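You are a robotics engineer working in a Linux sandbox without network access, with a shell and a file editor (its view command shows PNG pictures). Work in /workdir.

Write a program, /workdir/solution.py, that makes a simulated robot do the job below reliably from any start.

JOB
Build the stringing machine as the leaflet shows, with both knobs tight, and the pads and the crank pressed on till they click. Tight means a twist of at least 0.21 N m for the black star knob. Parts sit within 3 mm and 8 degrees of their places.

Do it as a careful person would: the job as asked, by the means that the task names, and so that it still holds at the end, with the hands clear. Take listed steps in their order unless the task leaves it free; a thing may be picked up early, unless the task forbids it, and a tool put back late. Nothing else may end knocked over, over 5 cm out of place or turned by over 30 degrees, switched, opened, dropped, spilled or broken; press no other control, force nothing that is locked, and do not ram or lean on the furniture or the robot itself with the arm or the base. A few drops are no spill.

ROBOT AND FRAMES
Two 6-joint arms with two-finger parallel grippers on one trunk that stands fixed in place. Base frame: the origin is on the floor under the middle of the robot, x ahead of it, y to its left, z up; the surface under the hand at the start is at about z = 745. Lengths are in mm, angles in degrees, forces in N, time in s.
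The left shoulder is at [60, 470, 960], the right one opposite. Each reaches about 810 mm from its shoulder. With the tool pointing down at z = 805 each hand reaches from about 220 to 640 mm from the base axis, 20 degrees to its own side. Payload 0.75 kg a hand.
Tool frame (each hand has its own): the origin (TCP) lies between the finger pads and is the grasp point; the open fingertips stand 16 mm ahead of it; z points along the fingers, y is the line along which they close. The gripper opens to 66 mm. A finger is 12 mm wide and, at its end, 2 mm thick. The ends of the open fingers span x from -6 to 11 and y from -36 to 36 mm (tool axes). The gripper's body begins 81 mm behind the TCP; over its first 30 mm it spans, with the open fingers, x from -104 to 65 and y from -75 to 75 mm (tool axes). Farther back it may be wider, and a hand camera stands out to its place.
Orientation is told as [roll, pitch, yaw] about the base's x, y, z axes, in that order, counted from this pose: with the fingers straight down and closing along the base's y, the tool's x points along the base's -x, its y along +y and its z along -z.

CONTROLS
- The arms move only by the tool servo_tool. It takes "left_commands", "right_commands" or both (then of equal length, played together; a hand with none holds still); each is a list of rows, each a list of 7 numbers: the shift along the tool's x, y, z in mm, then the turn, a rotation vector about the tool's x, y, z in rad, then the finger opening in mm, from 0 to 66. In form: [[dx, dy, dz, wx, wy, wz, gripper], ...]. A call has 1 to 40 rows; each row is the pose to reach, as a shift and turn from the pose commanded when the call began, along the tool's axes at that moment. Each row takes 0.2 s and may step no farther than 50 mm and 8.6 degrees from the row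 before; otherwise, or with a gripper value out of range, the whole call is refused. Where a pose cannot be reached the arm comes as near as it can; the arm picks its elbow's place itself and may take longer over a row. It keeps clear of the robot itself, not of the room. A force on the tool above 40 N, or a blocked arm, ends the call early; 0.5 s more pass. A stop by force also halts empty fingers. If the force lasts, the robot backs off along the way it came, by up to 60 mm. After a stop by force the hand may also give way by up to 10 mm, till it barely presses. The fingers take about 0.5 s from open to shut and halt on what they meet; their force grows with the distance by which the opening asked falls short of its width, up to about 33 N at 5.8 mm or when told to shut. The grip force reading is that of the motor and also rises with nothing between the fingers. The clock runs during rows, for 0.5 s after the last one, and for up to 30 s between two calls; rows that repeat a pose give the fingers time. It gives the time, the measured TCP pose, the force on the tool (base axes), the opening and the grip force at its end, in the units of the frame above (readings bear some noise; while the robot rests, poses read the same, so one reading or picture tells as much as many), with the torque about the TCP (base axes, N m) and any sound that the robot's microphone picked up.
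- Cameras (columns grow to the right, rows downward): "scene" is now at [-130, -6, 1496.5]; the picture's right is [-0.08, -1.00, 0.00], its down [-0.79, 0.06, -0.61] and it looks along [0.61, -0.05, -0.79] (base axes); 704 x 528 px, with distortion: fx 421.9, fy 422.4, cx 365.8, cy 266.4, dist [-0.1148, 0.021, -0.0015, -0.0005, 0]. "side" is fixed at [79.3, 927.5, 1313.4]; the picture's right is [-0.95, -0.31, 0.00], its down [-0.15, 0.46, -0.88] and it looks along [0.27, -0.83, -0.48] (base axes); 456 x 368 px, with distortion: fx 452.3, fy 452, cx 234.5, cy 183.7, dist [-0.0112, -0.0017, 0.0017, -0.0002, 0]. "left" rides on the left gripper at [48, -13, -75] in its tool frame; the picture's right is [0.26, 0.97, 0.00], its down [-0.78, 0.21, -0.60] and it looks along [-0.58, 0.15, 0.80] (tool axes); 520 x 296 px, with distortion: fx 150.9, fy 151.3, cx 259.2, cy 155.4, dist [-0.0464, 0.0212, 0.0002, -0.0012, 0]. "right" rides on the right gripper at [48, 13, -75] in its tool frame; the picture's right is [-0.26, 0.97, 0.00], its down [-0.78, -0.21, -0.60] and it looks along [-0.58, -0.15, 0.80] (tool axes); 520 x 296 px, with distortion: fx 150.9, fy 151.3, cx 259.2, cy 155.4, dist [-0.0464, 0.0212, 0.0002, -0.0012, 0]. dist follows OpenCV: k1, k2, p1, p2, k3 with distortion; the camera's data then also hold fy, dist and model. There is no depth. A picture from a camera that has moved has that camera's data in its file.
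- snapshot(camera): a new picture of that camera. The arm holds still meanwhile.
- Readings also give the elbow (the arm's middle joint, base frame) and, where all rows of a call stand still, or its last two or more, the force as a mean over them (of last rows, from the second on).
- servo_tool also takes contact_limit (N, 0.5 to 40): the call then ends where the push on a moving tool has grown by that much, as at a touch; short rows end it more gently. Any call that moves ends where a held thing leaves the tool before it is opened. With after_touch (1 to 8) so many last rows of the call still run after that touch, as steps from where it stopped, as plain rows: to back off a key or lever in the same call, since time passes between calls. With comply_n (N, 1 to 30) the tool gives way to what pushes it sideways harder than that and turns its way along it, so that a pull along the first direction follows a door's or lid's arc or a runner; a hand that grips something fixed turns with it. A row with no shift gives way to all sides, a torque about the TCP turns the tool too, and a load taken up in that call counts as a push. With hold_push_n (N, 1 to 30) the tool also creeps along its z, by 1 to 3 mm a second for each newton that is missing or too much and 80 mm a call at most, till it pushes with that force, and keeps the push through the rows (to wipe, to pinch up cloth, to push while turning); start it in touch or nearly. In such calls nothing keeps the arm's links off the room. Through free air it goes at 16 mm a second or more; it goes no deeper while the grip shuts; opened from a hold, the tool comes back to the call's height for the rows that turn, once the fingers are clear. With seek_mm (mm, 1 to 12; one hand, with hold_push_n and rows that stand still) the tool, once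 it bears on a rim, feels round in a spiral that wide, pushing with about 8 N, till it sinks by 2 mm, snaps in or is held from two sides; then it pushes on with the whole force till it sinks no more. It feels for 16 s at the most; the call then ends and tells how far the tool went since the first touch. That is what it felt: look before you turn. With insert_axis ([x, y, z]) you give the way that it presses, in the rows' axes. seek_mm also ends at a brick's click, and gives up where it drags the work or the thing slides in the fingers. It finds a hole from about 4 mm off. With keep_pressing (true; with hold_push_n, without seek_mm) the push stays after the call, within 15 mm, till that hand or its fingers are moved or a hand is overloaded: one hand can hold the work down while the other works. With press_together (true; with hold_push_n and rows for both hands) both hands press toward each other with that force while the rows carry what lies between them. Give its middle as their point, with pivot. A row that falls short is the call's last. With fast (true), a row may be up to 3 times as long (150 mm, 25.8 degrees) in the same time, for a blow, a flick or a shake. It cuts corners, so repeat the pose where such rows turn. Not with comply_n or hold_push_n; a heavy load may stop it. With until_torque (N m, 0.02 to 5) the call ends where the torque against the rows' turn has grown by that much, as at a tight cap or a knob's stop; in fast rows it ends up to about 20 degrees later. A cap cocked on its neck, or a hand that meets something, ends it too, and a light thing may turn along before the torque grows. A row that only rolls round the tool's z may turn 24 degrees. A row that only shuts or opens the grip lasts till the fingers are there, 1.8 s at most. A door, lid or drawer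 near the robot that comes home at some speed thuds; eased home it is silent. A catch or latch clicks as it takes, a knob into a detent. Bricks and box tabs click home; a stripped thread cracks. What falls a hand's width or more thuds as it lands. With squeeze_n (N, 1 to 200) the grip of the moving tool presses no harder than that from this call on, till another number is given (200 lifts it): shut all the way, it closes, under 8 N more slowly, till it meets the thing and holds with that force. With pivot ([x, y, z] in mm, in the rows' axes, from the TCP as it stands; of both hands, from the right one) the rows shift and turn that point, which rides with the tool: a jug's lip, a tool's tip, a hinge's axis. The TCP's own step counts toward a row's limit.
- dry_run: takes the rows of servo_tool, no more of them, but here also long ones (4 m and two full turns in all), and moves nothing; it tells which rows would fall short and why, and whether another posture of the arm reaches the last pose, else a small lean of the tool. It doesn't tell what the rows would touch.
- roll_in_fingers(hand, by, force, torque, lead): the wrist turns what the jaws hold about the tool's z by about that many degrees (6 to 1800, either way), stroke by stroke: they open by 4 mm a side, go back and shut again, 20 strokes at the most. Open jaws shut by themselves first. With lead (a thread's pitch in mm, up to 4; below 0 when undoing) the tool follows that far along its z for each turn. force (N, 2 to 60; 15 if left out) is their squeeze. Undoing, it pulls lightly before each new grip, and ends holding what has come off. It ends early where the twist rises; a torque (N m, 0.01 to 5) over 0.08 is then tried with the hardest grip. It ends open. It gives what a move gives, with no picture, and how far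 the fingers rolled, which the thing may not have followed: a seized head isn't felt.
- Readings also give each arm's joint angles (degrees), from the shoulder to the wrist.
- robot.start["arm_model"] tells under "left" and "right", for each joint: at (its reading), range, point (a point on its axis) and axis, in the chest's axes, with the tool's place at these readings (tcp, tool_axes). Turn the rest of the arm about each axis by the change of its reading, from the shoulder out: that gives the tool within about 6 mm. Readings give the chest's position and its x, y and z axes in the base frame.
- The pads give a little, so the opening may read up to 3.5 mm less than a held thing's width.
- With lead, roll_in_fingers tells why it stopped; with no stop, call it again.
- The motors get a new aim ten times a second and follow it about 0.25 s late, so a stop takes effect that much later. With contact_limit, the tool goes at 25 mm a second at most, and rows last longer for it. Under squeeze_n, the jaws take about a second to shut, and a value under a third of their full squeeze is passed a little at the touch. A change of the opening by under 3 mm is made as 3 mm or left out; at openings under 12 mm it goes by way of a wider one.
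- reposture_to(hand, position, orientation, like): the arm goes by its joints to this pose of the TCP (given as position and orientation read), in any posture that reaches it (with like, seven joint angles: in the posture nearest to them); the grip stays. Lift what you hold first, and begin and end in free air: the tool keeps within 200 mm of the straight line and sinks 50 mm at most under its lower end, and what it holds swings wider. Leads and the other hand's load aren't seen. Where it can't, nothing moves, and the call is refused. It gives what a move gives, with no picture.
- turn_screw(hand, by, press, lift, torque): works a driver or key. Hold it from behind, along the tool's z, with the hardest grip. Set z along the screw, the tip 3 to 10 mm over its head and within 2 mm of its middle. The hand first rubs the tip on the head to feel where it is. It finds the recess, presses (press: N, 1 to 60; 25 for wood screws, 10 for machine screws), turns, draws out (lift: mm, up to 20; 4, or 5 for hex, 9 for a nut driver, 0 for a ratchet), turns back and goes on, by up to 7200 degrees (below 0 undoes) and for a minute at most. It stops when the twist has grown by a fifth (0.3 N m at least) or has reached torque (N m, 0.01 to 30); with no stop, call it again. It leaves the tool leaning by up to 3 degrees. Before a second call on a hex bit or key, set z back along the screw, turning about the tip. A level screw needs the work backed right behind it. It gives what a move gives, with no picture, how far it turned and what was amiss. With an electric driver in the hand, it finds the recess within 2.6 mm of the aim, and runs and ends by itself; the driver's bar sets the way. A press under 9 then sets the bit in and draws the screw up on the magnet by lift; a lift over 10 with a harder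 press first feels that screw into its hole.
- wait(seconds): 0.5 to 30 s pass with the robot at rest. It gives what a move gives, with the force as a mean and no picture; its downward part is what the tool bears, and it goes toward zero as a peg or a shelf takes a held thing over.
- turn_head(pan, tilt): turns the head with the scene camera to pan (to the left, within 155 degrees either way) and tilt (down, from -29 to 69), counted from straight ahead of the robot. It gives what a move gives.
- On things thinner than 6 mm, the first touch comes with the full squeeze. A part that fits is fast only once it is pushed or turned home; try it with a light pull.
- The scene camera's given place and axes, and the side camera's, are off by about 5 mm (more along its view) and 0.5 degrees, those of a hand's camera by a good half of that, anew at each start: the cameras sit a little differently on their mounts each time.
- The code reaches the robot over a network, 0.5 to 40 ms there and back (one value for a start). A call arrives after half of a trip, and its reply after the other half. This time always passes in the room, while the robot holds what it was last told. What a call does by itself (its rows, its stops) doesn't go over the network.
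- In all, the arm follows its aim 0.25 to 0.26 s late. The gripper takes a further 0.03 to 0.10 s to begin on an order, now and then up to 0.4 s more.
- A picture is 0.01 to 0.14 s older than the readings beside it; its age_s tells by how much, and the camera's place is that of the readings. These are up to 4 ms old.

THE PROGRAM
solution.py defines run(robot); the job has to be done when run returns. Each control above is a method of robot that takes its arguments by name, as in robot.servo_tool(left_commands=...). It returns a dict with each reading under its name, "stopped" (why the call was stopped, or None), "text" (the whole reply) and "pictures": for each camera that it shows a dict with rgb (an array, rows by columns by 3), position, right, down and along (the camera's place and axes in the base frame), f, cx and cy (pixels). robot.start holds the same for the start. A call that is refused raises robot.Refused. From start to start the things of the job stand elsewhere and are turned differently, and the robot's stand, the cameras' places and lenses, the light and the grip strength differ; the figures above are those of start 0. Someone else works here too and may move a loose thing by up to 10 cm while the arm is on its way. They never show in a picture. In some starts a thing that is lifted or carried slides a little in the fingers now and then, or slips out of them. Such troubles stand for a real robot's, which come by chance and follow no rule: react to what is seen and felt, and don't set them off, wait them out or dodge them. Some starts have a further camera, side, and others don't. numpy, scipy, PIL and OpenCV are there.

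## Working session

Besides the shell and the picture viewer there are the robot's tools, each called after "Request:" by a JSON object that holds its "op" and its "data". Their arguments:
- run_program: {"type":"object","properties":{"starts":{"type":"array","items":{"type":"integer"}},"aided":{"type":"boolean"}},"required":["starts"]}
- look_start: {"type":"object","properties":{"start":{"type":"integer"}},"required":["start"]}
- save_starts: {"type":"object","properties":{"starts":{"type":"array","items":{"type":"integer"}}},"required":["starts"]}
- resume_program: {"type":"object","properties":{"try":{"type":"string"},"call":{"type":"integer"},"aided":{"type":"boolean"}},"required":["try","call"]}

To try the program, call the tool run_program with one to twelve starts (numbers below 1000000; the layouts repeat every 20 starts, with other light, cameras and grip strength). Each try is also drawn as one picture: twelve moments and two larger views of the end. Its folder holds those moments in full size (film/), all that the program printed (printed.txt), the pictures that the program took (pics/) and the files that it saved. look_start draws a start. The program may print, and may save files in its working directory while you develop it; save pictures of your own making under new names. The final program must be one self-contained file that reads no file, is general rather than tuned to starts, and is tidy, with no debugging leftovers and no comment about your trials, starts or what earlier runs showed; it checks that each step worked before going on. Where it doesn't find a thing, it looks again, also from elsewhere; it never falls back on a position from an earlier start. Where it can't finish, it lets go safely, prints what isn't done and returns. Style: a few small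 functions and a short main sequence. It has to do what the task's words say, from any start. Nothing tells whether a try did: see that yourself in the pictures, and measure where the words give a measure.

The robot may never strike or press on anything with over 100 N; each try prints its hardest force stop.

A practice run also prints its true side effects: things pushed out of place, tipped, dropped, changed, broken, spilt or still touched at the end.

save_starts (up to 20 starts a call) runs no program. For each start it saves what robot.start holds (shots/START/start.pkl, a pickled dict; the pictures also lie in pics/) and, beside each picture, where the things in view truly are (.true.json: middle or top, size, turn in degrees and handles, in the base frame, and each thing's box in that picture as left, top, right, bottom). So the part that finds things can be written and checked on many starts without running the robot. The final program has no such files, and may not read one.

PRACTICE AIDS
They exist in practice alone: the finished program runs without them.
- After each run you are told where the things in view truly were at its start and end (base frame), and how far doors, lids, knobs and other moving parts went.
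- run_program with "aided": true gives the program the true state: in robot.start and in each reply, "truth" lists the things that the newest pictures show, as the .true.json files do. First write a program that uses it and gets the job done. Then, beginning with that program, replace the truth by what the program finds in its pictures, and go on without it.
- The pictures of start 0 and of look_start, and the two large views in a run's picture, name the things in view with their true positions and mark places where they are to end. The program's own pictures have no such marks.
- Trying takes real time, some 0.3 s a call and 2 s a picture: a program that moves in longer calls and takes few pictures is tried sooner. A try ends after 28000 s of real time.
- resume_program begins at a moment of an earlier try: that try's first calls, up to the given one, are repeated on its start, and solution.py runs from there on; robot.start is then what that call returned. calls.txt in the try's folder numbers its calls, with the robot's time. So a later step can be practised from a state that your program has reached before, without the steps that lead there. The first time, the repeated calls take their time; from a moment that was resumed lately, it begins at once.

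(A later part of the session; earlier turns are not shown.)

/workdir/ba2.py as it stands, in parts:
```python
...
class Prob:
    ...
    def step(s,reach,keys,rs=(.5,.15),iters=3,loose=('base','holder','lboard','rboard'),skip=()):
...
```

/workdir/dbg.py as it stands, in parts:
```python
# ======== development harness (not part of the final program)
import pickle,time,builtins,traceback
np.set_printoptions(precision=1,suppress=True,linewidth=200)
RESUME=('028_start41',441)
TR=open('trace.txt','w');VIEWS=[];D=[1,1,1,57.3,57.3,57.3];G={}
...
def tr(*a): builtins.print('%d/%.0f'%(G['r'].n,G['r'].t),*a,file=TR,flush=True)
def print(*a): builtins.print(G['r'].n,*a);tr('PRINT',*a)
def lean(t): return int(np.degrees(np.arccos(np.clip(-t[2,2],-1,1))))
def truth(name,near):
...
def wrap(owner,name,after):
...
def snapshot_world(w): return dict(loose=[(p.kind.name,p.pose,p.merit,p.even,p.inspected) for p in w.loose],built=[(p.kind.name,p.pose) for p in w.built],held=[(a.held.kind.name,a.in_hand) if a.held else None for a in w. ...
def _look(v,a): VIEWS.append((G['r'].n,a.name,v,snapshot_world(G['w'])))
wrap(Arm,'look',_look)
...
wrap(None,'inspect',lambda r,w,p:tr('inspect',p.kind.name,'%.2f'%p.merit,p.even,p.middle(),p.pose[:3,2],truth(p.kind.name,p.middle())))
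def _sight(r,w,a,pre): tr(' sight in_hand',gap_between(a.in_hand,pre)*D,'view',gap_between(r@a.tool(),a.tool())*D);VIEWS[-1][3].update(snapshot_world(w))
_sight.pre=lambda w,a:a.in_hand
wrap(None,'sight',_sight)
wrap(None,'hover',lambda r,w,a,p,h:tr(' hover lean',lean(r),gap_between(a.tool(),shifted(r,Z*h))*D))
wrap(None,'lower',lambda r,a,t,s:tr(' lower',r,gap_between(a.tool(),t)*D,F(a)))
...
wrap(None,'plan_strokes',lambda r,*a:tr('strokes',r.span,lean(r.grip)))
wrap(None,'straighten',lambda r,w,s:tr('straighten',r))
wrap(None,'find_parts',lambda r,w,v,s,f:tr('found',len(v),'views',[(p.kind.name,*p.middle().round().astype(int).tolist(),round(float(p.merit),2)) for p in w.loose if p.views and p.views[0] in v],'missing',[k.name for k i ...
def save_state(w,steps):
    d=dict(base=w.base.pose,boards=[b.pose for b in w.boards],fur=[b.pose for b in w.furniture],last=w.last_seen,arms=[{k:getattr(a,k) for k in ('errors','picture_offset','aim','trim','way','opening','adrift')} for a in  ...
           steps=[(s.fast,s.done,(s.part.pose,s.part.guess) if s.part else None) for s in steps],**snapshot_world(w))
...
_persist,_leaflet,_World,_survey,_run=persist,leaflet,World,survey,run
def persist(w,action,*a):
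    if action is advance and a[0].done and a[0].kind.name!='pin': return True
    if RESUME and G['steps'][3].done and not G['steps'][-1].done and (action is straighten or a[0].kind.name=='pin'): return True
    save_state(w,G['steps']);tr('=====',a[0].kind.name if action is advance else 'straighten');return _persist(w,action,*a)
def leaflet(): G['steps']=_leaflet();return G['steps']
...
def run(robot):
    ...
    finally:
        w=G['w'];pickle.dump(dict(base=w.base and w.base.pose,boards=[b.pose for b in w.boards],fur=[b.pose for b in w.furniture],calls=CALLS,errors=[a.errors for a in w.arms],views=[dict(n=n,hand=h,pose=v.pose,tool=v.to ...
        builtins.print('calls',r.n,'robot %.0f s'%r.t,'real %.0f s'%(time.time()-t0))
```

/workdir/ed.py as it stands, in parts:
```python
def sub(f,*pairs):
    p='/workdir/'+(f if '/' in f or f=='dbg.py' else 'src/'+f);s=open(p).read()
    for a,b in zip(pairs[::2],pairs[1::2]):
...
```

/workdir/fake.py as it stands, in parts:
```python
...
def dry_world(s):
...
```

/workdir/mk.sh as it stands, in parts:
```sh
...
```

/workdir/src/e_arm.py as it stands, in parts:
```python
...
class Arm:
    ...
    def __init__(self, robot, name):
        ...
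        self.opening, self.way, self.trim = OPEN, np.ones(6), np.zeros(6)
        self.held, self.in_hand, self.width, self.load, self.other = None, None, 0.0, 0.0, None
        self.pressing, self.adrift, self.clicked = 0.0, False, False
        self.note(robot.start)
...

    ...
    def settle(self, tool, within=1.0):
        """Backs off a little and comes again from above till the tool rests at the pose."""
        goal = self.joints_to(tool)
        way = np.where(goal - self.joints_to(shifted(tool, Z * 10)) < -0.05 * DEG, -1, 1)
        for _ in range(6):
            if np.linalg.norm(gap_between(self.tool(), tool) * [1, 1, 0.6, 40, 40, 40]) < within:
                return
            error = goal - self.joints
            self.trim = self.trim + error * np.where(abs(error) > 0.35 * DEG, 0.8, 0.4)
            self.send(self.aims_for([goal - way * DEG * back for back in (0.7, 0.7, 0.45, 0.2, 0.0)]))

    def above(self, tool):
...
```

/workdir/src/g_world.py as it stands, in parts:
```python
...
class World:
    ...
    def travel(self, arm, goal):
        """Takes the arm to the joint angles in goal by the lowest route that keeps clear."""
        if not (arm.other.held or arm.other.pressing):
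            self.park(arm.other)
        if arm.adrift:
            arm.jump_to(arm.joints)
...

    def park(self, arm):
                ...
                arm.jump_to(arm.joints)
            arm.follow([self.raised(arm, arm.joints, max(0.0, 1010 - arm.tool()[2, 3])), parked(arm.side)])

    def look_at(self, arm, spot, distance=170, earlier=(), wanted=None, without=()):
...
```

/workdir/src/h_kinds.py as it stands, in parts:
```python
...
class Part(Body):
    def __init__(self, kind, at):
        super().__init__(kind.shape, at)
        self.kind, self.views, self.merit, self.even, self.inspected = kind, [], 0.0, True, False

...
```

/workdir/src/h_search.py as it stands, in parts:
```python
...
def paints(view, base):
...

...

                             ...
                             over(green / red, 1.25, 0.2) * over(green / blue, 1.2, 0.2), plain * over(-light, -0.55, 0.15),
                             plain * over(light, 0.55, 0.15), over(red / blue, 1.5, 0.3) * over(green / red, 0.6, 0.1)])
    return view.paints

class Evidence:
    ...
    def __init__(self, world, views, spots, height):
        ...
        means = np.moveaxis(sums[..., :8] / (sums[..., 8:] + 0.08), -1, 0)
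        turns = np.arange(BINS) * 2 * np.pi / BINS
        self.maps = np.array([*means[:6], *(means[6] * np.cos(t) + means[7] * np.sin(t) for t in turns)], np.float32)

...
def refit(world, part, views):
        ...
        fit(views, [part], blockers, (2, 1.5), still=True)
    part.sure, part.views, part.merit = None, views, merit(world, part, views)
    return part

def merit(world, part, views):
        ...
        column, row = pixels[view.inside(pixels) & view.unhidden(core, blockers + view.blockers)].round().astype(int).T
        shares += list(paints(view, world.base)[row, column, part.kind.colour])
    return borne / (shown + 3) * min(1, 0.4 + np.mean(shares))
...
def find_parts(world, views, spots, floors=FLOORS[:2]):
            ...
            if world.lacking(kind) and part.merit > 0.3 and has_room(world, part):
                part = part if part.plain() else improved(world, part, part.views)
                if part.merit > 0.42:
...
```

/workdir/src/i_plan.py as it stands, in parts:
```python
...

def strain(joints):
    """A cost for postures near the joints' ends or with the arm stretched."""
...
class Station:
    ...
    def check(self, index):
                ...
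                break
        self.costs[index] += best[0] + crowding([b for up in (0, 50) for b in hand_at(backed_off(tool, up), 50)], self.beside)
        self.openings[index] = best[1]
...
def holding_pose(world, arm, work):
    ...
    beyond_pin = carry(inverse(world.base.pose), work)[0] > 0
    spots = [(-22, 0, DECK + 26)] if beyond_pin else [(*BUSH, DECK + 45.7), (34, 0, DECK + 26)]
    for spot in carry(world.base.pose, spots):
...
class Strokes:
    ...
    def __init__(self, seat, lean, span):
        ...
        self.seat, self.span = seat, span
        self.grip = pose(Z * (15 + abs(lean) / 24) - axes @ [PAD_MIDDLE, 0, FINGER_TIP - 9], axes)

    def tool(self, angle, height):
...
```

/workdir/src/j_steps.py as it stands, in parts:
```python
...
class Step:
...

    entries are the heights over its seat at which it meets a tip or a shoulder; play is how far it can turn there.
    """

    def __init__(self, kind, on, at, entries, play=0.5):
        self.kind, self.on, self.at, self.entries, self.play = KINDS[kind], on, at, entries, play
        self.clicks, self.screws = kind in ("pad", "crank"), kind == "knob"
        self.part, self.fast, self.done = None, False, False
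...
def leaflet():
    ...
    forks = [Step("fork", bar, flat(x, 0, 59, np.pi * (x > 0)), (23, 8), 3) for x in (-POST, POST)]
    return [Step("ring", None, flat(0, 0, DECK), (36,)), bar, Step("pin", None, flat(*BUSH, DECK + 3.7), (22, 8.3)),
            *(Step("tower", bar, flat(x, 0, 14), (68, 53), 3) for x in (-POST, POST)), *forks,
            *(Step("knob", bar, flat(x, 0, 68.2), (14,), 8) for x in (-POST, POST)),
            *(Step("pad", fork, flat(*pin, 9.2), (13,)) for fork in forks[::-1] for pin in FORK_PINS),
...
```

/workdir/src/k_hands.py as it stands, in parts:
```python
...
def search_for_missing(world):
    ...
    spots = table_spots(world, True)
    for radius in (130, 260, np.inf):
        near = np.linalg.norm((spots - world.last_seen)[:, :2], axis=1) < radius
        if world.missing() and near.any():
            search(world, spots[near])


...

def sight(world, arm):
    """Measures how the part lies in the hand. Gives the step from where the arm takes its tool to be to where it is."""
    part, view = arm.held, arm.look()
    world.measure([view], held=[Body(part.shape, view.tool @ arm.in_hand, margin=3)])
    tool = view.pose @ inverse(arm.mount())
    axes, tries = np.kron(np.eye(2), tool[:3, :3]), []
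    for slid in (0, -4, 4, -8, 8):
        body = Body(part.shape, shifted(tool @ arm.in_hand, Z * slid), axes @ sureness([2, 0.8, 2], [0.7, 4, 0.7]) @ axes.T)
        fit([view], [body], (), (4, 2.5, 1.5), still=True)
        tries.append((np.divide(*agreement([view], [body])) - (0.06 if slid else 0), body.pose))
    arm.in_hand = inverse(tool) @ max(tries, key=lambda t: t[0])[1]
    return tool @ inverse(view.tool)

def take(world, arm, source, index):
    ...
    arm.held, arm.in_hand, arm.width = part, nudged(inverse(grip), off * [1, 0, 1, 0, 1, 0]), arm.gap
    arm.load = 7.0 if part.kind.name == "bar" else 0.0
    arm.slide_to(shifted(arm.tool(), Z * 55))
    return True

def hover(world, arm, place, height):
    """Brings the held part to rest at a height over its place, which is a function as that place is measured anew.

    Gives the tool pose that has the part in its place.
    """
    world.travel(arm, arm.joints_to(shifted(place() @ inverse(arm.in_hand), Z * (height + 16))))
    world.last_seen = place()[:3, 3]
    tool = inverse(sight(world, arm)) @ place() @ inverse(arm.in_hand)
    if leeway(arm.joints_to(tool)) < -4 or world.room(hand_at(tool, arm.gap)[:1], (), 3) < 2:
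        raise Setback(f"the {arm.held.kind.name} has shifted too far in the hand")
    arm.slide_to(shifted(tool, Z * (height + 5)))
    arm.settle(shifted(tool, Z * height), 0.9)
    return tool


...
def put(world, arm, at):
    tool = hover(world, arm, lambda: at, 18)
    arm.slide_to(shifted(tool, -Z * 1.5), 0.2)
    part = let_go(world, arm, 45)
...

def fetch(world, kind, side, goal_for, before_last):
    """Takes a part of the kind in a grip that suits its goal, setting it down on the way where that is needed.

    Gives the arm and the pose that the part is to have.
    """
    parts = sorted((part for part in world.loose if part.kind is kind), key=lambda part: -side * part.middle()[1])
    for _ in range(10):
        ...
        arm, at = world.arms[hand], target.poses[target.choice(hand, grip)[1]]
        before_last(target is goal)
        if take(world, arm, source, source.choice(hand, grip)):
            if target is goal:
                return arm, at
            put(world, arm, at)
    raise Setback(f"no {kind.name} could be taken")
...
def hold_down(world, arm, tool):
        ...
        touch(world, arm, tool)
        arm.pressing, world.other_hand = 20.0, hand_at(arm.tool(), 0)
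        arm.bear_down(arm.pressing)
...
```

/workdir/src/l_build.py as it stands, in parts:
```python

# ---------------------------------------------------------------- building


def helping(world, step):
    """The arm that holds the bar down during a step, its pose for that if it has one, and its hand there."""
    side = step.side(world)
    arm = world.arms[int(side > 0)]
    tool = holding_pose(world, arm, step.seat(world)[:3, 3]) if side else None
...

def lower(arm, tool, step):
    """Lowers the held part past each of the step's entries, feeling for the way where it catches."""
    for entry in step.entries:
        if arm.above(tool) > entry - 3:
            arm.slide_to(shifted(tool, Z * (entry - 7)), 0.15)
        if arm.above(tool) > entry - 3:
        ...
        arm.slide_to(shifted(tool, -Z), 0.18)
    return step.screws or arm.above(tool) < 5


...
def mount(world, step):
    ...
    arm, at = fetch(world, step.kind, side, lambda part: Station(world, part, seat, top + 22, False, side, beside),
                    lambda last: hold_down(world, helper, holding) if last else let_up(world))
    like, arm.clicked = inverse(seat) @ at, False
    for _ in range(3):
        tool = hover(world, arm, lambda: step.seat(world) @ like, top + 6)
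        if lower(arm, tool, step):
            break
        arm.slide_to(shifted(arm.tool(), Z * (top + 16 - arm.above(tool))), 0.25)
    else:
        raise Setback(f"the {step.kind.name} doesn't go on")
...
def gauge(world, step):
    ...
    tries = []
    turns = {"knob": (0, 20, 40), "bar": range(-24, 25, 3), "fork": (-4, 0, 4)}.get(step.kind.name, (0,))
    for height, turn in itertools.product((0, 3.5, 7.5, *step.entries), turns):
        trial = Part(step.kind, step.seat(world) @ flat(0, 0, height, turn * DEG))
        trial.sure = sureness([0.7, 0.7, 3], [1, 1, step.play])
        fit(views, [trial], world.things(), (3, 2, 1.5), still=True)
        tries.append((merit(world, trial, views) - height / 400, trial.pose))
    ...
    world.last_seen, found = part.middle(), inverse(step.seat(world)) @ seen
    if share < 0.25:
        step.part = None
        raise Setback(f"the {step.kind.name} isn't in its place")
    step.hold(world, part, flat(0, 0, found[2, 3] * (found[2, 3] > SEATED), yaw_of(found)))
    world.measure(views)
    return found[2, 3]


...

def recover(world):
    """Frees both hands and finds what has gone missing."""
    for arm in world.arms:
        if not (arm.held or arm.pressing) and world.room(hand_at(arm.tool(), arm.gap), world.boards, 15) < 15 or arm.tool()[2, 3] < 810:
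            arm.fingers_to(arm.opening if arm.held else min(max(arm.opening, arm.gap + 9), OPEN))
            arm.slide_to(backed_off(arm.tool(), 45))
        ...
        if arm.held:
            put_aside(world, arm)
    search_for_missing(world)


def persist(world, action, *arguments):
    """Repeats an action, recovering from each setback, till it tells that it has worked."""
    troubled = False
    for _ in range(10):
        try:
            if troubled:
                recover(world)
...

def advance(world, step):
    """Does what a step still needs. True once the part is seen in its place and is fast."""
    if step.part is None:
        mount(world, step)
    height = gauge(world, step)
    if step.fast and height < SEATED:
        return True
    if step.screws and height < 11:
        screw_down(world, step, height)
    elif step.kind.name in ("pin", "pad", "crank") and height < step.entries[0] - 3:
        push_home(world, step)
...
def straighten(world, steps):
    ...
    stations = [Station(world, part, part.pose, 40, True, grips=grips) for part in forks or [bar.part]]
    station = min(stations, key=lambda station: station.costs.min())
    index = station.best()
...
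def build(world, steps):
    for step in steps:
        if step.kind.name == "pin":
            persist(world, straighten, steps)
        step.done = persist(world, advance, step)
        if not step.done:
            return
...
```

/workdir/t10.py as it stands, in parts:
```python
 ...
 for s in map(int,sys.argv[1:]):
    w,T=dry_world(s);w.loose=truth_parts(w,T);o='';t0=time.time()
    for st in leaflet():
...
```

```bash
cd /workdir; cat > /tmp/e1.py <<'EOF'
import sys;sys.path.insert(0,'/workdir')
from ed import sub
sub('e_arm.py',
'''        """Backs off a little and comes again from above till the tool rests at the pose."""
        goal = self.joints_to(tool)
        way = np.where(goal - self.joints_to(shifted(tool, Z * 10)) < -0.05 * DEG, -1, 1)
        for _ in range(6):
            if np.linalg.norm(gap_between(self.tool(), tool) * [1, 1, 0.6, 40, 40, 40]) < within:
                return
            error = goal - self.joints
            self.trim = self.trim + error * np.where(abs(error) > 0.35 * DEG, 0.8, 0.4)
            self.send(self.aims_for([goal - way * DEG * back for back in (0.7, 0.7, 0.45, 0.2, 0.0)]))
''','''        """Backs off a little and comes again from above till the tool rests at the pose. Tells if it got near."""
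        goal = self.joints_to(tool)
        way = np.where(goal - self.joints_to(shifted(tool, Z * 10)) < -0.05 * DEG, -1, 1)
        for count, gain in enumerate((0, 0.7, 0.5, 0.4, 0.3, 0.3, 0.3, 0.3, 0.3)):
            if self.miss(tool) < within * (1 + count / 10):
                break
            error = goal - self.joints
            self.trim = self.trim + error * np.where((abs(error) > 0.6 * DEG) & (gain > 0), 0.8, gain)
            self.send(self.aims_for([goal - way * DEG * back for back in (0.7, 0.7, 0.45, 0.2, 0.0)]))
        return self.miss(tool) < 2.5

    def miss(self, tool):
        """How far the tool is off the pose, counting mostly what lies sideways."""
        return np.linalg.norm(gap_between(self.tool(), tool) * [1, 1, 0.3, 35, 35, 35])
''',
'''        self.held, self.in_hand, self.width, self.load, self.other = None, None, 0.0, 0.0, None
''','''        self.held, self.as_taken, self.in_hand, self.width, self.load, self.other = None, None, None, 0.0, 0.0, None
''')
sub('g_world.py',
'''        if not (arm.other.held or arm.other.pressing):
            self.park(arm.other)
''','''        if not arm.other.pressing:
            self.park(arm.other)
''',
'''parked(arm.side)])
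''','''parked(arm.side)], 0.7 if arm.held else 1.0)
''')
sub('k_hands.py',
'''def sight(world, arm):
    """Measures how the part lies in the hand. Gives the step from where the arm takes its tool to be to where it is."""
    part, view = arm.held, arm.look()
    world.measure([view], held=[Body(part.shape, view.tool @ arm.in_hand, margin=3)])
    tool = view.pose @ inverse(arm.mount())
    axes, tries = np.kron(np.eye(2), tool[:3, :3]), []
    for slid in (0, -4, 4, -8, 8):
        body = Body(part.shape, shifted(tool @ arm.in_hand, Z * slid), axes @ sureness([2, 0.8, 2], [0.7, 4, 0.7]) @ axes.T)
        fit([view], [body], (), (4, 2.5, 1.5), still=True)
        tries.append((np.divide(*agreement([view], [body])) - (0.06 if slid else 0), body.pose))
    arm.in_hand = inverse(tool) @ max(tries, key=lambda t: t[0])[1]
''','''def sight(world, arm, doubt):
    """Measures how the part lies in the hand. Gives the step from where the arm takes its tool to be to where it is.

    The part counts as swung round in the fingers only if that fits the picture better by the share in doubt.
    """
    shape, view = arm.held.shape, arm.look()
    world.measure([view], held=[Body(shape, view.tool @ arm.in_hand, margin=3)])
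    for finger in view.blockers[:2]:
        finger.margin = 0.5
    tool = view.pose @ inverse(arm.mount())
    axes, tries = np.kron(np.eye(2), tool[:3, :3]), []
    firm = axes @ sureness([0.65, 0.5, 0.4], [0.4, 0.8, 0.7]) @ axes.T
    firm = np.linalg.inv(np.linalg.inv(firm) + np.diag([0, 0, 1, 0, 0, 0]))
    slack = axes @ sureness([2, 0.6, 2], [0.6, 5, 0.7]) @ axes.T
    starts = [(slid, 0, firm, 0.04 * (slid > 0) + slid / 200) for slid in (0, 3, 6, 9)]
    starts += [(slid, swung, slack, doubt + slid / 200) for slid in (0, 5) for swung in (0, -10, 10)]
    for slid, swung, sure, handicap in starts:
        at = tool @ pose(Z * 10, spin(Y * swung * DEG)) @ pose(-Z * 10) @ arm.as_taken
        body = Body(shape, shifted(at, -Z * slid), sure)
        fit([view], [body], (), (2.5, 1.5) if sure is firm else (4, 2.5, 1.5), still=True)
        tries.append((np.divide(*agreement([view], [body])) - handicap, body.pose))
    arm.in_hand = inverse(tool) @ max(tries, key=lambda t: t[0])[1]
''',
'''    arm.load = 7.0 if part.kind.name == "bar" else 0.0
''','''    arm.as_taken, arm.load = arm.in_hand, 7.0 if part.kind.name == "bar" else 0.0
''',
'''def hover(world, arm, place, height):
    """Brings the held part to rest at a height over its place, which is a function as that place is measured anew.
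''','''def hover(world, arm, place, height, doubt=0.2):
    """Brings the held part to a height over its place, which is a function as that place is measured anew.
''',
'''Z * (height + 16))))
''','''Z * (height + 10))))
''',
'''inverse(sight(world, arm)) @''','''inverse(sight(world, arm, doubt)) @''',
'''    arm.slide_to(shifted(tool, Z * (height + 5)))
    arm.settle(shifted(tool, Z * height), 0.9)
    return tool
''','''    arm.slide_to(shifted(tool, Z * height))
    return tool
''',
'''    tool = hover(world, arm, lambda: at, 18)
''','''    tool = hover(world, arm, lambda: at, 24)
    arm.settle(shifted(tool, Z * 18), 1.5)
''',
'''def fetch(world, kind, side, goal_for, before_last):
    """Takes a part of the kind in a grip that suits its goal, setting it down on the way where that is needed.

    Gives the arm and the pose that the part is to have.
    """
''','''def fetch(world, kind, side, goal_for, help_out):
    """Takes a part of the kind in a grip that suits its goal, setting it down on the way where that is needed.

    help_out puts the other hand in its place by the goal. Gives the arm and the pose that the part is to have.
    """
''',
'''        before_last(target is goal)
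        if take(world, arm, source, source.choice(hand, grip)):
            if target is goal:
                return arm, at
''','''        index = source.choice(hand, grip)
        if target is goal and crowding(lifting(source.tools[index[1:]], 60), goal.beside) < 2:
            help_out()
        else:
            let_up(world)
        if take(world, arm, source, index):
            if target is goal:
                help_out()
                return arm, at
''',
'''        arm.pressing, world.other_hand = 20.0,''','''        arm.pressing, world.other_hand = 18.0,''')
sub('i_plan.py',
'''def strain(joints):''','''def lifting(tool, by):
    """The hand at the tool pose and raised from there."""
    return hand_at(tool, 50) + hand_at(backed_off(tool, by), 50)


def strain(joints):''',
'''crowding([b for up in (0, 50) for b in hand_at(backed_off(tool, up), 50)], self.beside)''','''crowding(lifting(tool, 50), self.beside)''',
'''[(*BUSH, DECK + 45.7), (34, 0, DECK + 26)]''','''[(28, 0, DECK + 26), (*BUSH, DECK + 45.7)]''',
'''        self.grip = pose(Z * (15 + abs(lean) / 24) - axes @ [PAD_MIDDLE, 0, FINGER_TIP - 9], axes)
''','''        self.grip = pose(-axes @ [PAD_MIDDLE, 0, FINGER_TIP - 9], axes)
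        self.grip[2, 3] = 9.5 - (FINGER @ axes[2]).min()
''')
sub('l_build.py',
'''def lower(arm, tool, step):
    """Lowers the held part past each of the step's entries, feeling for the way where it catches."""
    for entry in step.entries:
        if arm.above(tool) > entry - 3:
''','''def enter(arm, tool, step, attempt):
    """Lowers the held part at its measured place, and then at spots round that, till it sinks past the first entry.

    A knob sinks but a little, so it is first set down well aside to feel the stud's height.
    Gives the tool pose that has the part in its place, or None.
    """
    level = step.entries[0]
    around = [spin(Z * (attempt * 60 + turn) * DEG) @ X * (1.3 + 0.4 * attempt) for turn in (0, 120, 240)]
    for offset in [X * 5.5] * step.screws + [X * 0] + around:
        aim = shifted(tool, offset)
        if not arm.settle(shifted(aim, Z * (level + 8)), 0.7 if offset[0] < 5 else 1.5):
            continue
        arm.slide_to(shifted(aim, Z * (level - 7)), 0.15)
        if level - 3 <= arm.above(aim) < level + 0.5:
            arm.slide_to(shifted(aim, Z * (level - 11)), 0.15)
        if arm.above(aim) < level - 3:
            return aim
        level = arm.above(aim)
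        arm.slide_to(shifted(arm.tool(), Z * 12), 0.25)
    return None


def lower(arm, tool, step):
    """Lowers the held part past the step's further entries, feeling for the way where it catches."""
    for entry in step.entries[1:]:
        if arm.above(tool) > entry - 3:
''',
'''    return step.screws or arm.above(tool) < 5
''','''    return step.screws or step.clicks or arm.above(tool) < 8
''',
'''                    lambda last: hold_down(world, helper, holding) if last else let_up(world))
''','''                    lambda: hold_down(world, helper, holding))
''',
'''    for _ in range(3):
        tool = hover(world, arm, lambda: step.seat(world) @ like, top + 6)
        if lower(arm, tool, step):
            break
        arm.slide_to(shifted(arm.tool(), Z * (top + 16 - arm.above(tool))), 0.25)
''','''    for attempt, doubt in enumerate((0.25, 0.1, 0.25, 0.03)):
        tool = enter(arm, hover(world, arm, lambda: step.seat(world) @ like, top + 12, doubt), step, attempt)
        if tool is not None:
            if lower(arm, tool, step):
                break
            arm.slide_to(shifted(arm.tool(), Z * (top + 16 - arm.above(tool))), 0.25)
''',
'''"fork": (-4, 0, 4)}''','''"fork": range(-6, 7, 3)}''',
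'''[1, 1, step.play])
''','''[1, 1, max(step.play, 2)])
''',
'''    if share < 0.25:
        step.part = None
        raise Setback(f"the {step.kind.name} isn't in its place")
''','''    if share < 0.25:
        if step.done:
            world.built.append(part)
        else:
            step.part = None
        raise Setback(f"the {step.kind.name} isn't seen in its place")
''',
'''    if step.part is None:
        mount(world, step)
''','''    if step.part is None:
        if step.kind.name == "pin" and not straighten(world, step.after):
            return False
        if step.kind.name == "pad":
            step.on.play = 0.7
            gauge(world, step.on)
        mount(world, step)
''')
EOF
python3 /tmp/e1.py; grep -n "def straighten" -A24 src/l_build.py | head -5
```

```text
217:def straighten(world, steps):
218-    """Takes the play out of the bar's heading by closing the fingers round it, or round a fork's tail."""
219-    bar, forks = steps[1], [step.part for step in steps if step.kind.name == "fork" and step.part]
220-    gauge(world, bar)
221-    askew = yaw_of(inverse(bar.seat(world)) @ bar.part.pose)
```

```bash
cd /workdir; cat > /tmp/e2.py <<'EOF'
import sys,re;sys.path.insert(0,'/workdir')
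from ed import sub
s=open('src/l_build.py').read()
a=s.index('def enter(');b=s.index('def lower(')
s=s[:a]+'''def feel_height(arm, tool, entry):
    """Sets the held part down on the tip, well aside of its bore. Gives the tool pose set right in height."""
    aside = shifted(tool, unit(tool[:3, 1] * [1, 1, 0]) * 5)
    arm.settle(shifted(aside, Z * (entry + 9)), 1.5)
    for depth in (6, 12, 18):
        arm.slide_to(shifted(aside, Z * (entry - depth)), 0.15)
        if arm.above(aside) > entry - depth + 4.5:
            break
    tool = shifted(tool, Z * (arm.above(tool) - entry))
    arm.slide_to(shifted(arm.tool(), Z * 12), 0.25)
    return tool


def enter(arm, tool, entry, attempt):
    """Lowers the held part at its measured place, and then at spots round that, till it sinks past the entry.

    Gives the tool pose that has the part in its place, or None.
    """
    around = [spin(Z * (attempt * 60 + turn) * DEG) @ X * (1.3 + 0.4 * attempt) for turn in (0, 120, 240)]
    for aim in [tool] + [shifted(tool, offset) for offset in around]:
        if arm.settle(shifted(aim, Z * (entry + 8)), 0.7):
            arm.slide_to(shifted(aim, Z * (entry - 7)), 0.15)
            if entry - 3 <= arm.above(aim) < entry + 0.5:
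                arm.slide_to(shifted(aim, Z * (entry - 11)), 0.15)
            if arm.above(aim) < entry - 3:
                return aim
            entry = max(entry, arm.above(aim))
            arm.slide_to(shifted(arm.tool(), Z * 12), 0.25)
    return None


'''+s[b:]
a=s.index('def straighten(');b=s.index('    station = min(stations')
s=s[:a]+'''def straighten(world, step, within, handles, grips):
    """Takes the play out of a part's heading by closing the fingers round one of the handles, which turn with it."""
    gauge(world, step)
    askew = yaw_of(inverse(step.seat(world)) @ step.part.pose)
    if abs(askew) < within * DEG:
        return True
    error = step.part.pose @ flat(0, 0, 0, -askew) @ inverse(step.part.pose)
    stations = [Station(world, handle.part, handle.part.pose, 40, True, grips=grips) for handle in handles]
'''+s[b:]
open('src/l_build.py','w').write(s)
sub('l_build.py',
'''        tool = enter(arm, hover(world, arm, lambda: step.seat(world) @ like, top + 12, doubt), step, attempt)
''','''        tool = hover(world, arm, lambda: step.seat(world) @ like, top + 12, doubt)
        tool = enter(arm, feel_height(arm, tool, top) if step.screws or step.clicks else tool, top, attempt)
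''',
'''    return step.screws or step.clicks or arm.above(tool) < 8
''','''    return step.screws or arm.above(tool) < 8
''',
'''def persist(world, action, *arguments):''','''def persist(world, action, *arguments, tries=10):''',
'''    for _ in range(10):
        try:''','''    for _ in range(tries):
        try:''',
'''        if step.kind.name == "pin" and not straighten(world, step.after):
            return False
        if step.kind.name == "pad":
            step.on.play = 0.7
            gauge(world, step.on)
        mount(world, step)
''','''        prepare(world, step)
        mount(world, step)
''',
'''def advance(world, step):''','''def prepare(world, step):
    """Straightens the part that the step will lock, or looks where the clamped fork has its pins."""
    if step.kind.name == "pin":
        persist(world, straighten, step.locks, 0.5, [step.locks], BY_THE_BEAM, tries=4)
    elif step.kind.name == "knob":
        persist(world, straighten, step.locks, 1.3, [step.locks], BY_A_PIN, tries=3)
    elif step.kind.name == "pad":
        step.on.play = 0.7
        gauge(world, step.on)


def advance(world, step):''',
'''        if step.kind.name == "pin":
            persist(world, straighten, steps)
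''','',
'''    persist(world, straighten, steps)
    steps[2].done = persist(world, advance, steps[2])
''','''    pin, forks = steps[2], [step for step in steps if step.kind.name == "fork"]
    persist(world, straighten, pin.locks, 0.5, forks, BY_THE_TAIL, tries=3)
    pin.done = False
    pin.done = persist(world, advance, pin)
''',
'''    for arm in world.arms:
        world.park(arm)
    undone''','''    persist(world, withdraw, tries=3)
    undone''',
'''def recover(world):
    """Frees both hands and finds what has gone missing."""
''','''def free_hands(world):
''',
'''            put_aside(world, arm)
    search_for_missing(world)
''','''            put_aside(world, arm)


def withdraw(world):
    if world.base:
        free_hands(world)
    for arm in world.arms:
        world.park(arm)
    return True
''',
'''                recover(world)
''','''                free_hands(world)
                search_for_missing(world)
''',
'''# ---------------------------------------------------------------- building

''','''# ---------------------------------------------------------------- building

BY_THE_BEAM = Grips(BAR, grip_at((110, 0, 7), Y, 48, (4,), 0, BOTH))
BY_THE_TAIL = Grips(FORK, grip_at((-29, 0, 4.6), Y, 28, (4,)))
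BY_A_PIN = Grips(FORK, (grip for x, y in FORK_PINS for grip in grip_at((x, y, 18), unit(Y * x - X * y), 7.4, (4,), 0, BOTH)))

''')
sub('j_steps.py',
'''play is how far it can turn there.
''','''play is how far it can turn there.
    locks is the step whose part it keeps from turning.
''',
'''entries, play=0.5):
        self.kind, self.on, self.at, self.entries, self.play = KINDS[kind], on, at, entries, play
''','''entries, play=0.5, locks=None):
        self.kind, self.on, self.at, self.entries, self.play, self.locks = KINDS[kind], on, at, entries, play, locks
''',
'''(22, 8.3)),''','''(22, 8.3), locks=bar),''',
'''*(Step("knob", bar, flat(x, 0, 68.2), (14,), 8) for x in (-POST, POST)),''','''*(Step("knob", bar, flat(fork.at[0, 3], 0, 68.2), (14,), 8, fork) for fork in forks),''')
sub('h_search.py',
'''over(green / red, 0.6, 0.1)])
''','''over(green / red, 0.6, 0.1)]).astype(np.float16)
''',
'''        turns = np.arange(BINS) * 2 * np.pi / BINS
''','''        turns = np.arange(BINS, dtype=np.float32) * 2 * np.pi / BINS
''',
'''    part.sure, part.views, part.merit = None, views, merit(world, part, views)
''','''    part.sure, part.merit = None, merit(world, part, views)
''',
'''improved(world, part, part.views)''','''improved(world, part, best_views(views, part.middle()))''',
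'''[row, column, part.kind.colour])''','''[row, column, part.kind.colour].astype(float))''')
sub('h_kinds.py','''self.kind, self.views, self.merit, self.even, self.inspected = kind, [], 0.0, True, False''','''self.kind, self.merit, self.even, self.inspected = kind, 0.0, True, False''')
sub('k_hands.py',
'''    for radius in (130, 260, np.inf):
        near = np.linalg.norm((spots - world.last_seen)[:, :2], axis=1) < radius
        if world.missing() and near.any():
            search(world, spots[near])
''','''    apart = np.linalg.norm((spots - world.last_seen)[:, :2], axis=1)
    left = spots[:, 1] > world.base.pose[1, 3]
    nearer = left == (world.last_seen[1] > world.base.pose[1, 3])
    for chosen in (apart < 130, apart < 260, nearer, ~nearer):
        if world.missing() and chosen.any():
            search(world, spots[chosen])
''')
EOF
python3 /tmp/e2.py; grep -n "\.views" src/*.py *.py | cut -c1-120 | head; sed -n '/^def free_hands/,$p' src/l_build.py | head -60
```

```text
dbg.py:59:wrap(None,'find_parts',lambda r,w,v,s,f:tr('found',len(v),'views',[(p.kind.name,*p.middle().round().astype(int
solution.py:1065:        self.kind, self.views, self.merit, self.even, self.inspected = kind, [], 0.0, True, False
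solution.py:1209:    part.sure, part.views, part.merit = None, views, merit(world, part, views)
solution.py:1262:                part = part if part.plain() else improved(world, part, part.views)
t7.py:13:            q=refit(w,Part(p.kind,p.pose@pose(2*p.shape.middle,ON_HEAD)),p.views);out+=' flip %.2f'%q.merit
t7.py:15:                for v in p.views:
def free_hands(world):
    for arm in world.arms:
        if not (arm.held or arm.pressing) and world.room(hand_at(arm.tool(), arm.gap), world.boards, 15) < 15 or arm.tool()[2, 3] < 810:
            arm.fingers_to(arm.opening if arm.held else min(max(arm.opening, arm.gap + 9), OPEN))
            arm.slide_to(backed_off(arm.tool(), 45))
    let_up(world)
    for arm in world.arms:
        if arm.held:
            put_aside(world, arm)


def withdraw(world):
    if world.base:
        free_hands(world)
    for arm in world.arms:
        world.park(arm)
    return True


def persist(world, action, *arguments, tries=10):
    """Repeats an action, recovering from each setback, till it tells that it has worked."""
    troubled = False
    for _ in range(tries):
        try:
            if troubled:
                free_hands(world)
                search_for_missing(world)
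            troubled = False
            if action(world, *arguments):
                return True
        except (Setback, world.robot.Refused) as trouble:
            print(f"trying again: {trouble}")
            troubled = True
    return False


def prepare(world, step):
    """Straightens the part that the step will lock, or looks where the clamped fork has its pins."""
    if step.kind.name == "pin":
        persist(world, straighten, step.locks, 0.5, [step.locks], BY_THE_BEAM, tries=4)
    elif step.kind.name == "knob":
        persist(world, straighten, step.locks, 1.3, [step.locks], BY_A_PIN, tries=3)
    elif step.kind.name == "pad":
        step.on.play = 0.7
        gauge(world, step.on)


def advance(world, step):
    """Does what a step still needs. True once the part is seen in its place and is fast."""
    if step.part is None:
        prepare(world, step)
        mount(world, step)
    height = gauge(world, step)
    if step.fast and height < SEATED:
        return True
    if step.screws and height < 11:
        screw_down(world, step, height)
    elif step.kind.name in ("pin", "pad", "crank") and height < step.entries[0] - 3:
        push_home(world, step)
    else:
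```

```bash
cd /workdir; cat > /tmp/e3.py <<'EOF'
import sys,re;sys.path.insert(0,'/workdir')
from ed import sub
sub('dbg.py',"RESUME=('028_start41',441)","RESUME=None",
"import pickle,time,builtins,traceback","import pickle,time,builtins,traceback,resource",
"def _look(v,a): VIEWS.append((G['r'].n,a.name,v,snapshot_world(G['w'])))",
"""class Lite:
    def __init__(s,v): s.v=v
    def freeze(s):
        if s.v is not None: v=s.v;s.d=dict(pose=v.pose,tool=v.tool,gap=v.gap,joints=v.joints,told=v.told);s.v=None
def _look(v,a):
    VIEWS.append((G['r'].n,a.name,Lite(v),snapshot_world(G['w'])))
    if G['w'].furniture:
        for e in VIEWS[:-4]: e[2].freeze()""",
"views=[dict(n=n,hand=h,pose=v.pose,tool=v.tool,gap=v.gap,joints=v.joints,told=v.told,**s) for n,h,v,s in VIEWS]","views=[v.freeze() or dict(n=n,hand=h,**v.d,**s) for n,h,v,s in VIEWS]",
"'real %.0f s'%(time.time()-t0))","'real %.0f s'%(time.time()-t0),'MB',resource.getrusage(resource.RUSAGE_SELF).ru_maxrss//1024)",
"def _sight(r,w,a,pre): tr(' sight in_hand',gap_between(a.in_hand,pre)*D,'view',gap_between(r@a.tool(),a.tool())*D);","def _sight(r,w,a,d,pre): at=r@a.tool()@a.in_hand;tr(' sight moved',gap_between(at,r@a.tool()@a.as_taken)*D,'view',gap_between(r@a.tool(),a.tool())[:3],truth(a.held.kind.name,carry(at,a.held.shape.middle)),'gap',a.gap);",
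"_sight.pre=lambda w,a:a.in_hand","_sight.pre=lambda *a:0",
"wrap(None,'hover',lambda r,w,a,p,h:tr(' hover lean',lean(r),gap_between(a.tool(),shifted(r,Z*h))*D))",
"""def _slide(r,a,t,pace=0.4):
    if G.get('peck') and pace==0.15: G['peck'].append('%s%.0f'%(gap_between(a.tool(),G['aim'])[:2],a.above(G['aim'])-G['entry']))
wrap(Arm,'slide_to',_slide)
def _enter(r,a,t,e,k,pre): tr(' enter',k,r is not None,'lean',lean(t),*G.pop('peck')[1:])
_enter.pre=lambda a,t,e,k:G.update(peck=[0],aim=t,entry=e)
wrap(None,'enter',_enter)
wrap(None,'feel_height',lambda r,a,t,e:tr(' feel %.1f'%(r[2,3]-t[2,3])))
wrap(Arm,'settle',lambda r,a,t,w=0:r or tr('  settle failed',gap_between(a.tool(),t)*D))""",
"lambda r,w,s:tr('straighten',r)","lambda r,*a:r or tr('straightened')",
"wrap(None,'find_parts',lambda r,w,v,s,f:tr('found',len(v),'views',[(p.kind.name,*p.middle().round().astype(int).tolist(),round(float(p.merit),2)) for p in w.loose if p.views and p.views[0] in v],'missing',[k.name for k in w.missing()]))",
"""def _found(r,w,v,s,f,pre): tr('found',len(v),'views',[(p.kind.name,*p.middle().round().astype(int).tolist(),round(float(p.merit),2)) for p in w.loose if p not in pre],'missing',[k.name for k in w.missing()])
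_found.pre=lambda w,*a:list(w.loose)
wrap(None,'find_parts',_found)""",
"""def persist(w,action,*a):
    if action is advance and a[0].done and a[0].kind.name!='pin': return True
    if RESUME and G['steps'][3].done and not G['steps'][-1].done and (action is straighten or a[0].kind.name=='pin'): return True
    save_state(w,G['steps']);tr('=====',a[0].kind.name if action is advance else 'straighten');return _persist(w,action,*a)""",
"""def persist(w,action,*a,**k):
    if action is advance:
        if a[0].done: return True
        save_state(w,G['steps']);tr('=====',a[0].kind.name)
    return _persist(w,action,*a,**k)""",
"for k in ('errors',","for k in ('errors',")
EOF
python3 /tmp/e3.py; ./mk.sh; cat ds.py | head -20 | cut -c1-200; (python3 t10.py 0 1 2 3 4 5 6 7 8 9 > /tmp/a.txt 2>&1 & python3 t10.py 10 11 12 13 14 15 16 17 18 19 > /tmp/b.txt 2>&1; wait); cat /tmp/a.txt /tmp/b.txt
```

```text
from fake import *
NAMES={'white bearing ring':'ring','turntable bar':'bar','yellow lock pin':'pin','black tower':'tower','support fork':'fork','toothed wheel':'wheel','green string drum':'drum','black star knob':'knob'
def dataset(run):
    L,k=load(run);w,_=dry_world(0);w.base=Body(BASE,k['base']);w.boards=[Body(BOARDS[s],p) for s,p in zip((1,-1),k['boards'])];w.furniture=[Body(s,p) for s,p in zip((PLATE,LEAFLET),k['fur'])]
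    for a,e in zip(w.arms,k['errors']): a.errors=e
    T=[]
    for t in k['T']:
        if t['name'] in NAMES and not any(t['name']==u['name'] and np.abs(np.subtract(t['centre'],u['centre'])).max()<3 for u in T): T.append(t)
    return w,L,[(NAMES[t['name']],t['centre']+k['off'],t['yaw'],t['tilt']) for t in T]
0 11s  rin1 bar3 pin3 tow2 tow1 for1 for1 kno26(L10>10,L39>49)[180,0] kno1[180,7] pad1 pad3 pad1 pad2 whe0 dru0 cra1
1 6s  rin3 bar6 pin6 tow0 tow1 for3 for4 kno0[180,0] kno1[120,7] pad11 pad5 pad2 pad2 whe0 dru0 cra1
2 7s  rin4 bar8 pin7 tow1 tow1 for2 for3 kno0[180,0] kno1[120,7] pad11 pad5 pad2 pad2 whe0 dru0 cra25(R39>50,R0>0)
3 9s  rin1 bar1 pin3 tow0h57 tow7 for1h57 for17 kno0h36[180,0] kno5[60,32] pad3 pad16 pad1 pad1 whe2 dru1 cra31(R39>50,R10>9)
4 7s  rin10 bar12 pin30(L50>40,R40>49) tow18 tow1NOH forinf() for15NOH kno8[NOSTROKE] kno1NOH[180,0] pad0NOH pad5NOH pad48(L50>39,L30>59) pad7 whe0 dru0 cra26(R39>50,R0>0)
5 10s  rin8 bar1 pin15 tow2 tow1 for1 for0 kno1[180,7] kno1[180,7] pad2 pad1 pad4 pad3 whe0 dru0 cra33(R47>59,R0>0)
6 7s  rin3 bar6 pin6 tow1 tow1 for1 for1 kno0[180,0] kno1[120,7] pad11 pad4 pad11 pad2 whe0 dru0 cra42(R9>10,R39>50,R0>0)
7 8s  rin2 bar2 pin3 tow0h37 tow2 for0 for2 kno1[180,0] kno1[120,7] padinf() pad19(R10>10,R39>50) pad1 pad1 whe0 dru0 cra25(R39>50,R0>0)
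8 9s  rin2 bar2 pin2 tow1 tow1 for6 for1 kno2[180,7] kno2[180,7] pad23(R30>29,R39>50) pad4 pad1 pad2 whe0 dru0 cra25(R39>50,R0>0)
9 7s  rin1 bar2 pin12 tow1h37 tow2 for1h37 for3 kno0h36[180,0] kno1[120,15] pad2 pad7 pad1 pad1 whe0 dru0 cra1
10 8s  rin3 bar7 pin7 tow1 tow1 for2 for1 kno1[180,7] kno1[180,7] pad3 pad1 pad2 pad13 whe0 dru0 cra25(R39>50,R0>0)
11 8s  rin3 bar6 pin5 tow0h43 tow5 for14h52 for5 kno1h62[180,0] kno3[60,24] pad2 pad20(R30>59) pad2 pad0 whe1 dru1 cra2
12 8s  rin6 bar5 pin11 tow1 tow1 for8 for1 kno1[180,7] kno0[180,0] pad2 pad2 pad4 pad1 whe0 dru0 cra25(R39>50,R0>0)
13 9s  rin4 bar14 pin9 tow3 tow1 for2 for1 kno1[180,7] kno1[180,7] pad3 pad11 pad2 pad2 whe0 dru0 cra1
14 8s  rin11 bar2 pin19(L50>49) tow2 tow1h36 for2 for2 kno1[120,15] kno0h36[180,0] pad2h36 pad1h36 pad6 pad2 whe0 dru0 cra42(R0>0,R39>50,R0>0)
15 11s  rin0 bar1 pin2 tow0h43 tow4 for6h52 for4 kno0[180,0] kno2[60,24] pad19(R10>10,R39>49) pad20(R9>9,R39>49) pad19(L10>10,L39>50) pad1 whe1 dru1 cra26(R39>50,R10>9)
16 8s  rin3 bar7 pin6 tow1 tow1 for1 for1 kno1[180,7] kno1[180,7] pad12 pad12 pad2 pad2 whe0 dru0 cra25(R39>50,R0>0)
17 7s  rin3 bar6 pin6 tow1 tow1 for4 for1 kno0[180,0] kno1[180,0] pad10 pad19(R10>10,R39>50) pad3 pad10 whe0 dru0 cra1
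18 8s  rin3 bar4 pin5 tow1 tow1 for8 for1 kno0[180,0] kno1[180,0] pad3 pad4 pad2 pad2 whe0 dru0 cra1
19 10s  rin4 bar6 pin9 tow1 tow1 for1 for0 kno1[180,7] kno1[180,7] pad3 pad1 pad20(L10>10,L39>50) pad2 whe0 dru0 cra29(R39>50,R0>0)
```

```bash
cd /workdir; cat > /tmp/l4.py <<'EOF'
import sys;sys.path.insert(0,'/workdir')
from t10 import *
np.set_printoptions(precision=1,suppress=True,linewidth=200)
for s in range(20):
    w,T=dry_world(s);print(s,w.base.pose[:2,3],'%.0f'%(yaw_of(w.base.pose)/DEG),'dist L/R of centre',[int(np.linalg.norm((w.base.pose[:3,3]-shoulder(k))[:2])) for k in (1,-1)],'posts',[int(np.linalg.norm((carry(w.base.pose,[-150*k,0,0])-shoulder(k))[:2])) for k in (1,-1)])
EOF
python3 /tmp/l4.py; sed -n 71,92p src/f_base.py; ls shots/4/pics
```

```text
0 [435.   61.9] -90 dist L/R of centre [554, 650] posts [455, 535]
1 [498.9  35.2] -90 dist L/R of centre [617, 669] posts [523, 564]
2 [499.1  25. ] -90 dist L/R of centre [625, 661] posts [528, 558]
3 [505.  130.4] -89 dist L/R of centre [559, 747] posts [482, 634]
4 [ 585.  -128.2] -90 dist L/R of centre [795, 626] posts [690, 559]
5 [441.5 -76.8] -89 dist L/R of centre [666, 547] posts [549, 453]
6 [486.   27.3] -89 dist L/R of centre [614, 654] posts [515, 550]
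7 [484.3  70.5] -90 dist L/R of centre [582, 687] posts [492, 576]
8 [441.5  74. ] -90 dist L/R of centre [549, 664] posts [454, 548]
9 [483.4  80.8] -90 dist L/R of centre [575, 694] posts [487, 582]
10 [434.4 -22.3] -90 dist L/R of centre [618, 583] posts [506, 478]
11 [533.4  79.7] -90 dist L/R of centre [613, 725] posts [531, 619]
12 [474.8 -30.6] -90 dist L/R of centre [650, 604] posts [543, 505]
13 [444.6 -30.7] -90 dist L/R of centre [631, 583] posts [520, 481]
14 [484.9 -70.9] -90 dist L/R of centre [687, 582] posts [576, 493]
15 [481.7 122.2] -89 dist L/R of centre [546, 726] posts [464, 612]
16 [427.3 -20. ] -90 dist L/R of centre [612, 580] posts [500, 474]
17 [475.4  25.1] -89 dist L/R of centre [608, 646] posts [507, 541]
18 [476.8  32.1] -90 dist L/R of centre [604, 652] posts [506, 545]
19 [438.3 -32. ] -90 dist L/R of centre [628, 578] posts [516, 475]
def hand_axes(arm, spot, out=0.0, aside=0.0, roll=0.0):
    """Tool axes over a spot, the fingers leaning out from the shoulder and aside, rolled about them (degrees)."""
    away = spot - shoulder(arm.side)
    return (spin(Z * np.arctan2(away[1], away[0])) @ spin(np.array([aside, -out, 0]) * DEG)
            @ spin(Z * roll * DEG) @ POINTING_DOWN)


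def looking(arm, spot, axes, distance):
    """The tool pose with these axes from which the hand camera sees the spot clear of the fingers."""
    sight = unit(np.array([-0.22, 0.06 * arm.side, 1]))
    return pose(spot - axes @ (sight * distance + camera_mount(arm.side)[:3, 3]), axes)


def leeway(joints):
    """How many degrees the joints have left before the ends of their useful ranges."""
    return np.minimum(joints / DEG - [-75, -85, 26, -125, 12, -168], [105, 66, 168, 125, 121, 168] - joints / DEG).min(-1)


def in_reach(arm, tool):
    joints = arm.joints_to(tool)
    return joints if leeway(joints) > 2 else None

000_left.json
000_left.png
000_left.true.json
000_right.json
000_right.png
000_right.true.json
000_scene.json
000_scene.png
000_scene.true.json
000_side.json
000_side.png
000_side.true.json
```

```bash
cd /workdir; cat > /tmp/l5.py <<'EOF'
import sys;sys.path.insert(0,'/workdir')
from t10 import *
np.set_printoptions(precision=0,suppress=True,linewidth=200)
for s in (0,3,4,5,11,14,15):
    w,T=dry_world(s);print(s,[(inverse(w.base.pose)@b.pose)[:2,3] for b in w.boards], (inverse(w.base.pose)@w.furniture[1].pose)[:2,3])
EOF
python3 /tmp/l5.py
```

```text
0 [array([-296.,  -16.]), array([415., -39.])] [0. 0.]
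3 [array([-317.,  -58.]), array([419., -39.])] [0. 0.]
4 [array([-353.,  -39.]), array([363., -57.])] [0. 0.]
5 [array([-298.,  -20.]), array([412., -32.])] [0. 0.]
11 [array([-330.,  -26.]), array([426., -43.])] [0. 0.]
14 [array([-328.,  -37.]), array([408., -49.])] [0. 0.]
15 [array([-332.,  -18.]), array([430., -17.])] [0. 0.]
```

View /workdir/shots/4/pics/000_scene.png

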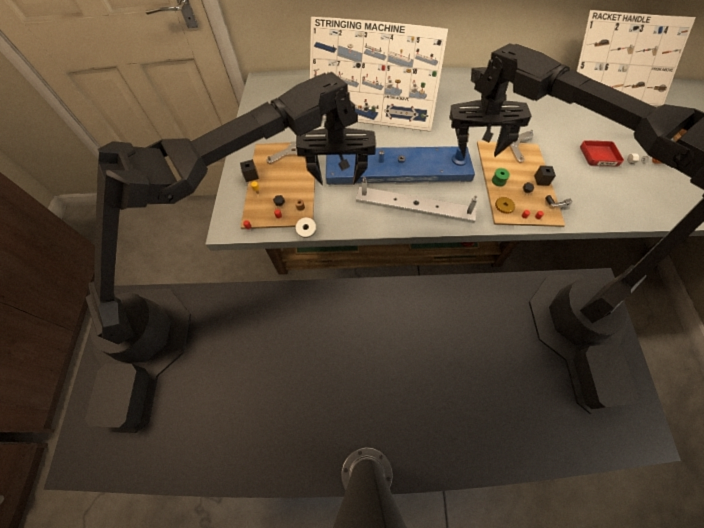

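```bash
cd /workdir; cat > /tmp/l6.py <<'EOF'
import sys;sys.path.insert(0,'/workdir')
from t10 import *
import pickle
ims=[]
for s in (4,11,3,16,13,1):
    w,T=dry_world(s);v=View(pickle.load(open('shots/%d/start.pkl'%s,'rb'))['pictures']['scene']);im=v.rgb.copy()
    spots=table_spots(w,spacing=25);local=carry(inverse(w.base.pose),spots)
    spots=spots[(local[:,0]>-400)&(local[:,0]<520)&(local[:,1]<130)&(spots[:,0]>250)];spots[:,2]=TABLE
    for p in v.pixels(spots): cv2.circle(im,tuple(p.round().astype(int)),1,(255,0,255),-1)
    c=v.pixels(w.base.pose[None,:3,3])[0].astype(int);im=np.pad(im,((200,200),(300,300),(0,0)))[c[1]+200-60:c[1]+200+150,c[0]+300-230:c[0]+300+290];ims.append(im)
cv2.imwrite('v/rv.png',np.vstack([np.hstack(ims[k:k+2]) for k in (0,2,4)])[...,::-1])
EOF
python3 /tmp/l6.py; sed -i 's/w,T=dry_world(s);w.loose=truth_parts(w,T);o=/w,T=dry_world(s);w.loose=truth_parts(w,T);w.base.pose=shifted(w.base.pose,np.array(eval(os.environ.get("SH","0,0,0"))));o=/; s/^import sys/import sys,os/' t10.py; SH=-35,28,0 python3 t10.py 4 & SH=-45,0,0 python3 t10.py 4; wait
```

```text
4 6s  rin10 bar7 pin29(L50>40,R40>49) tow8 tow0h49 forinf() for14NOH kno5[60,32] kno0NOH[180,0] pad0NOH pad3NOH pad19(L50>49) pad3 whe0 dru0 cra26(R39>50,R0>0)
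4 6s  rin10 bar9 pin29(L50>40,R40>49) tow10 tow0h63 forinf() for17NOH kno5[60,40] kno0NOH[180,0] pad0NOH pad2NOH pad21(L50>49) pad5 whe0 dru2 cra26(R39>50,R0>0)
```

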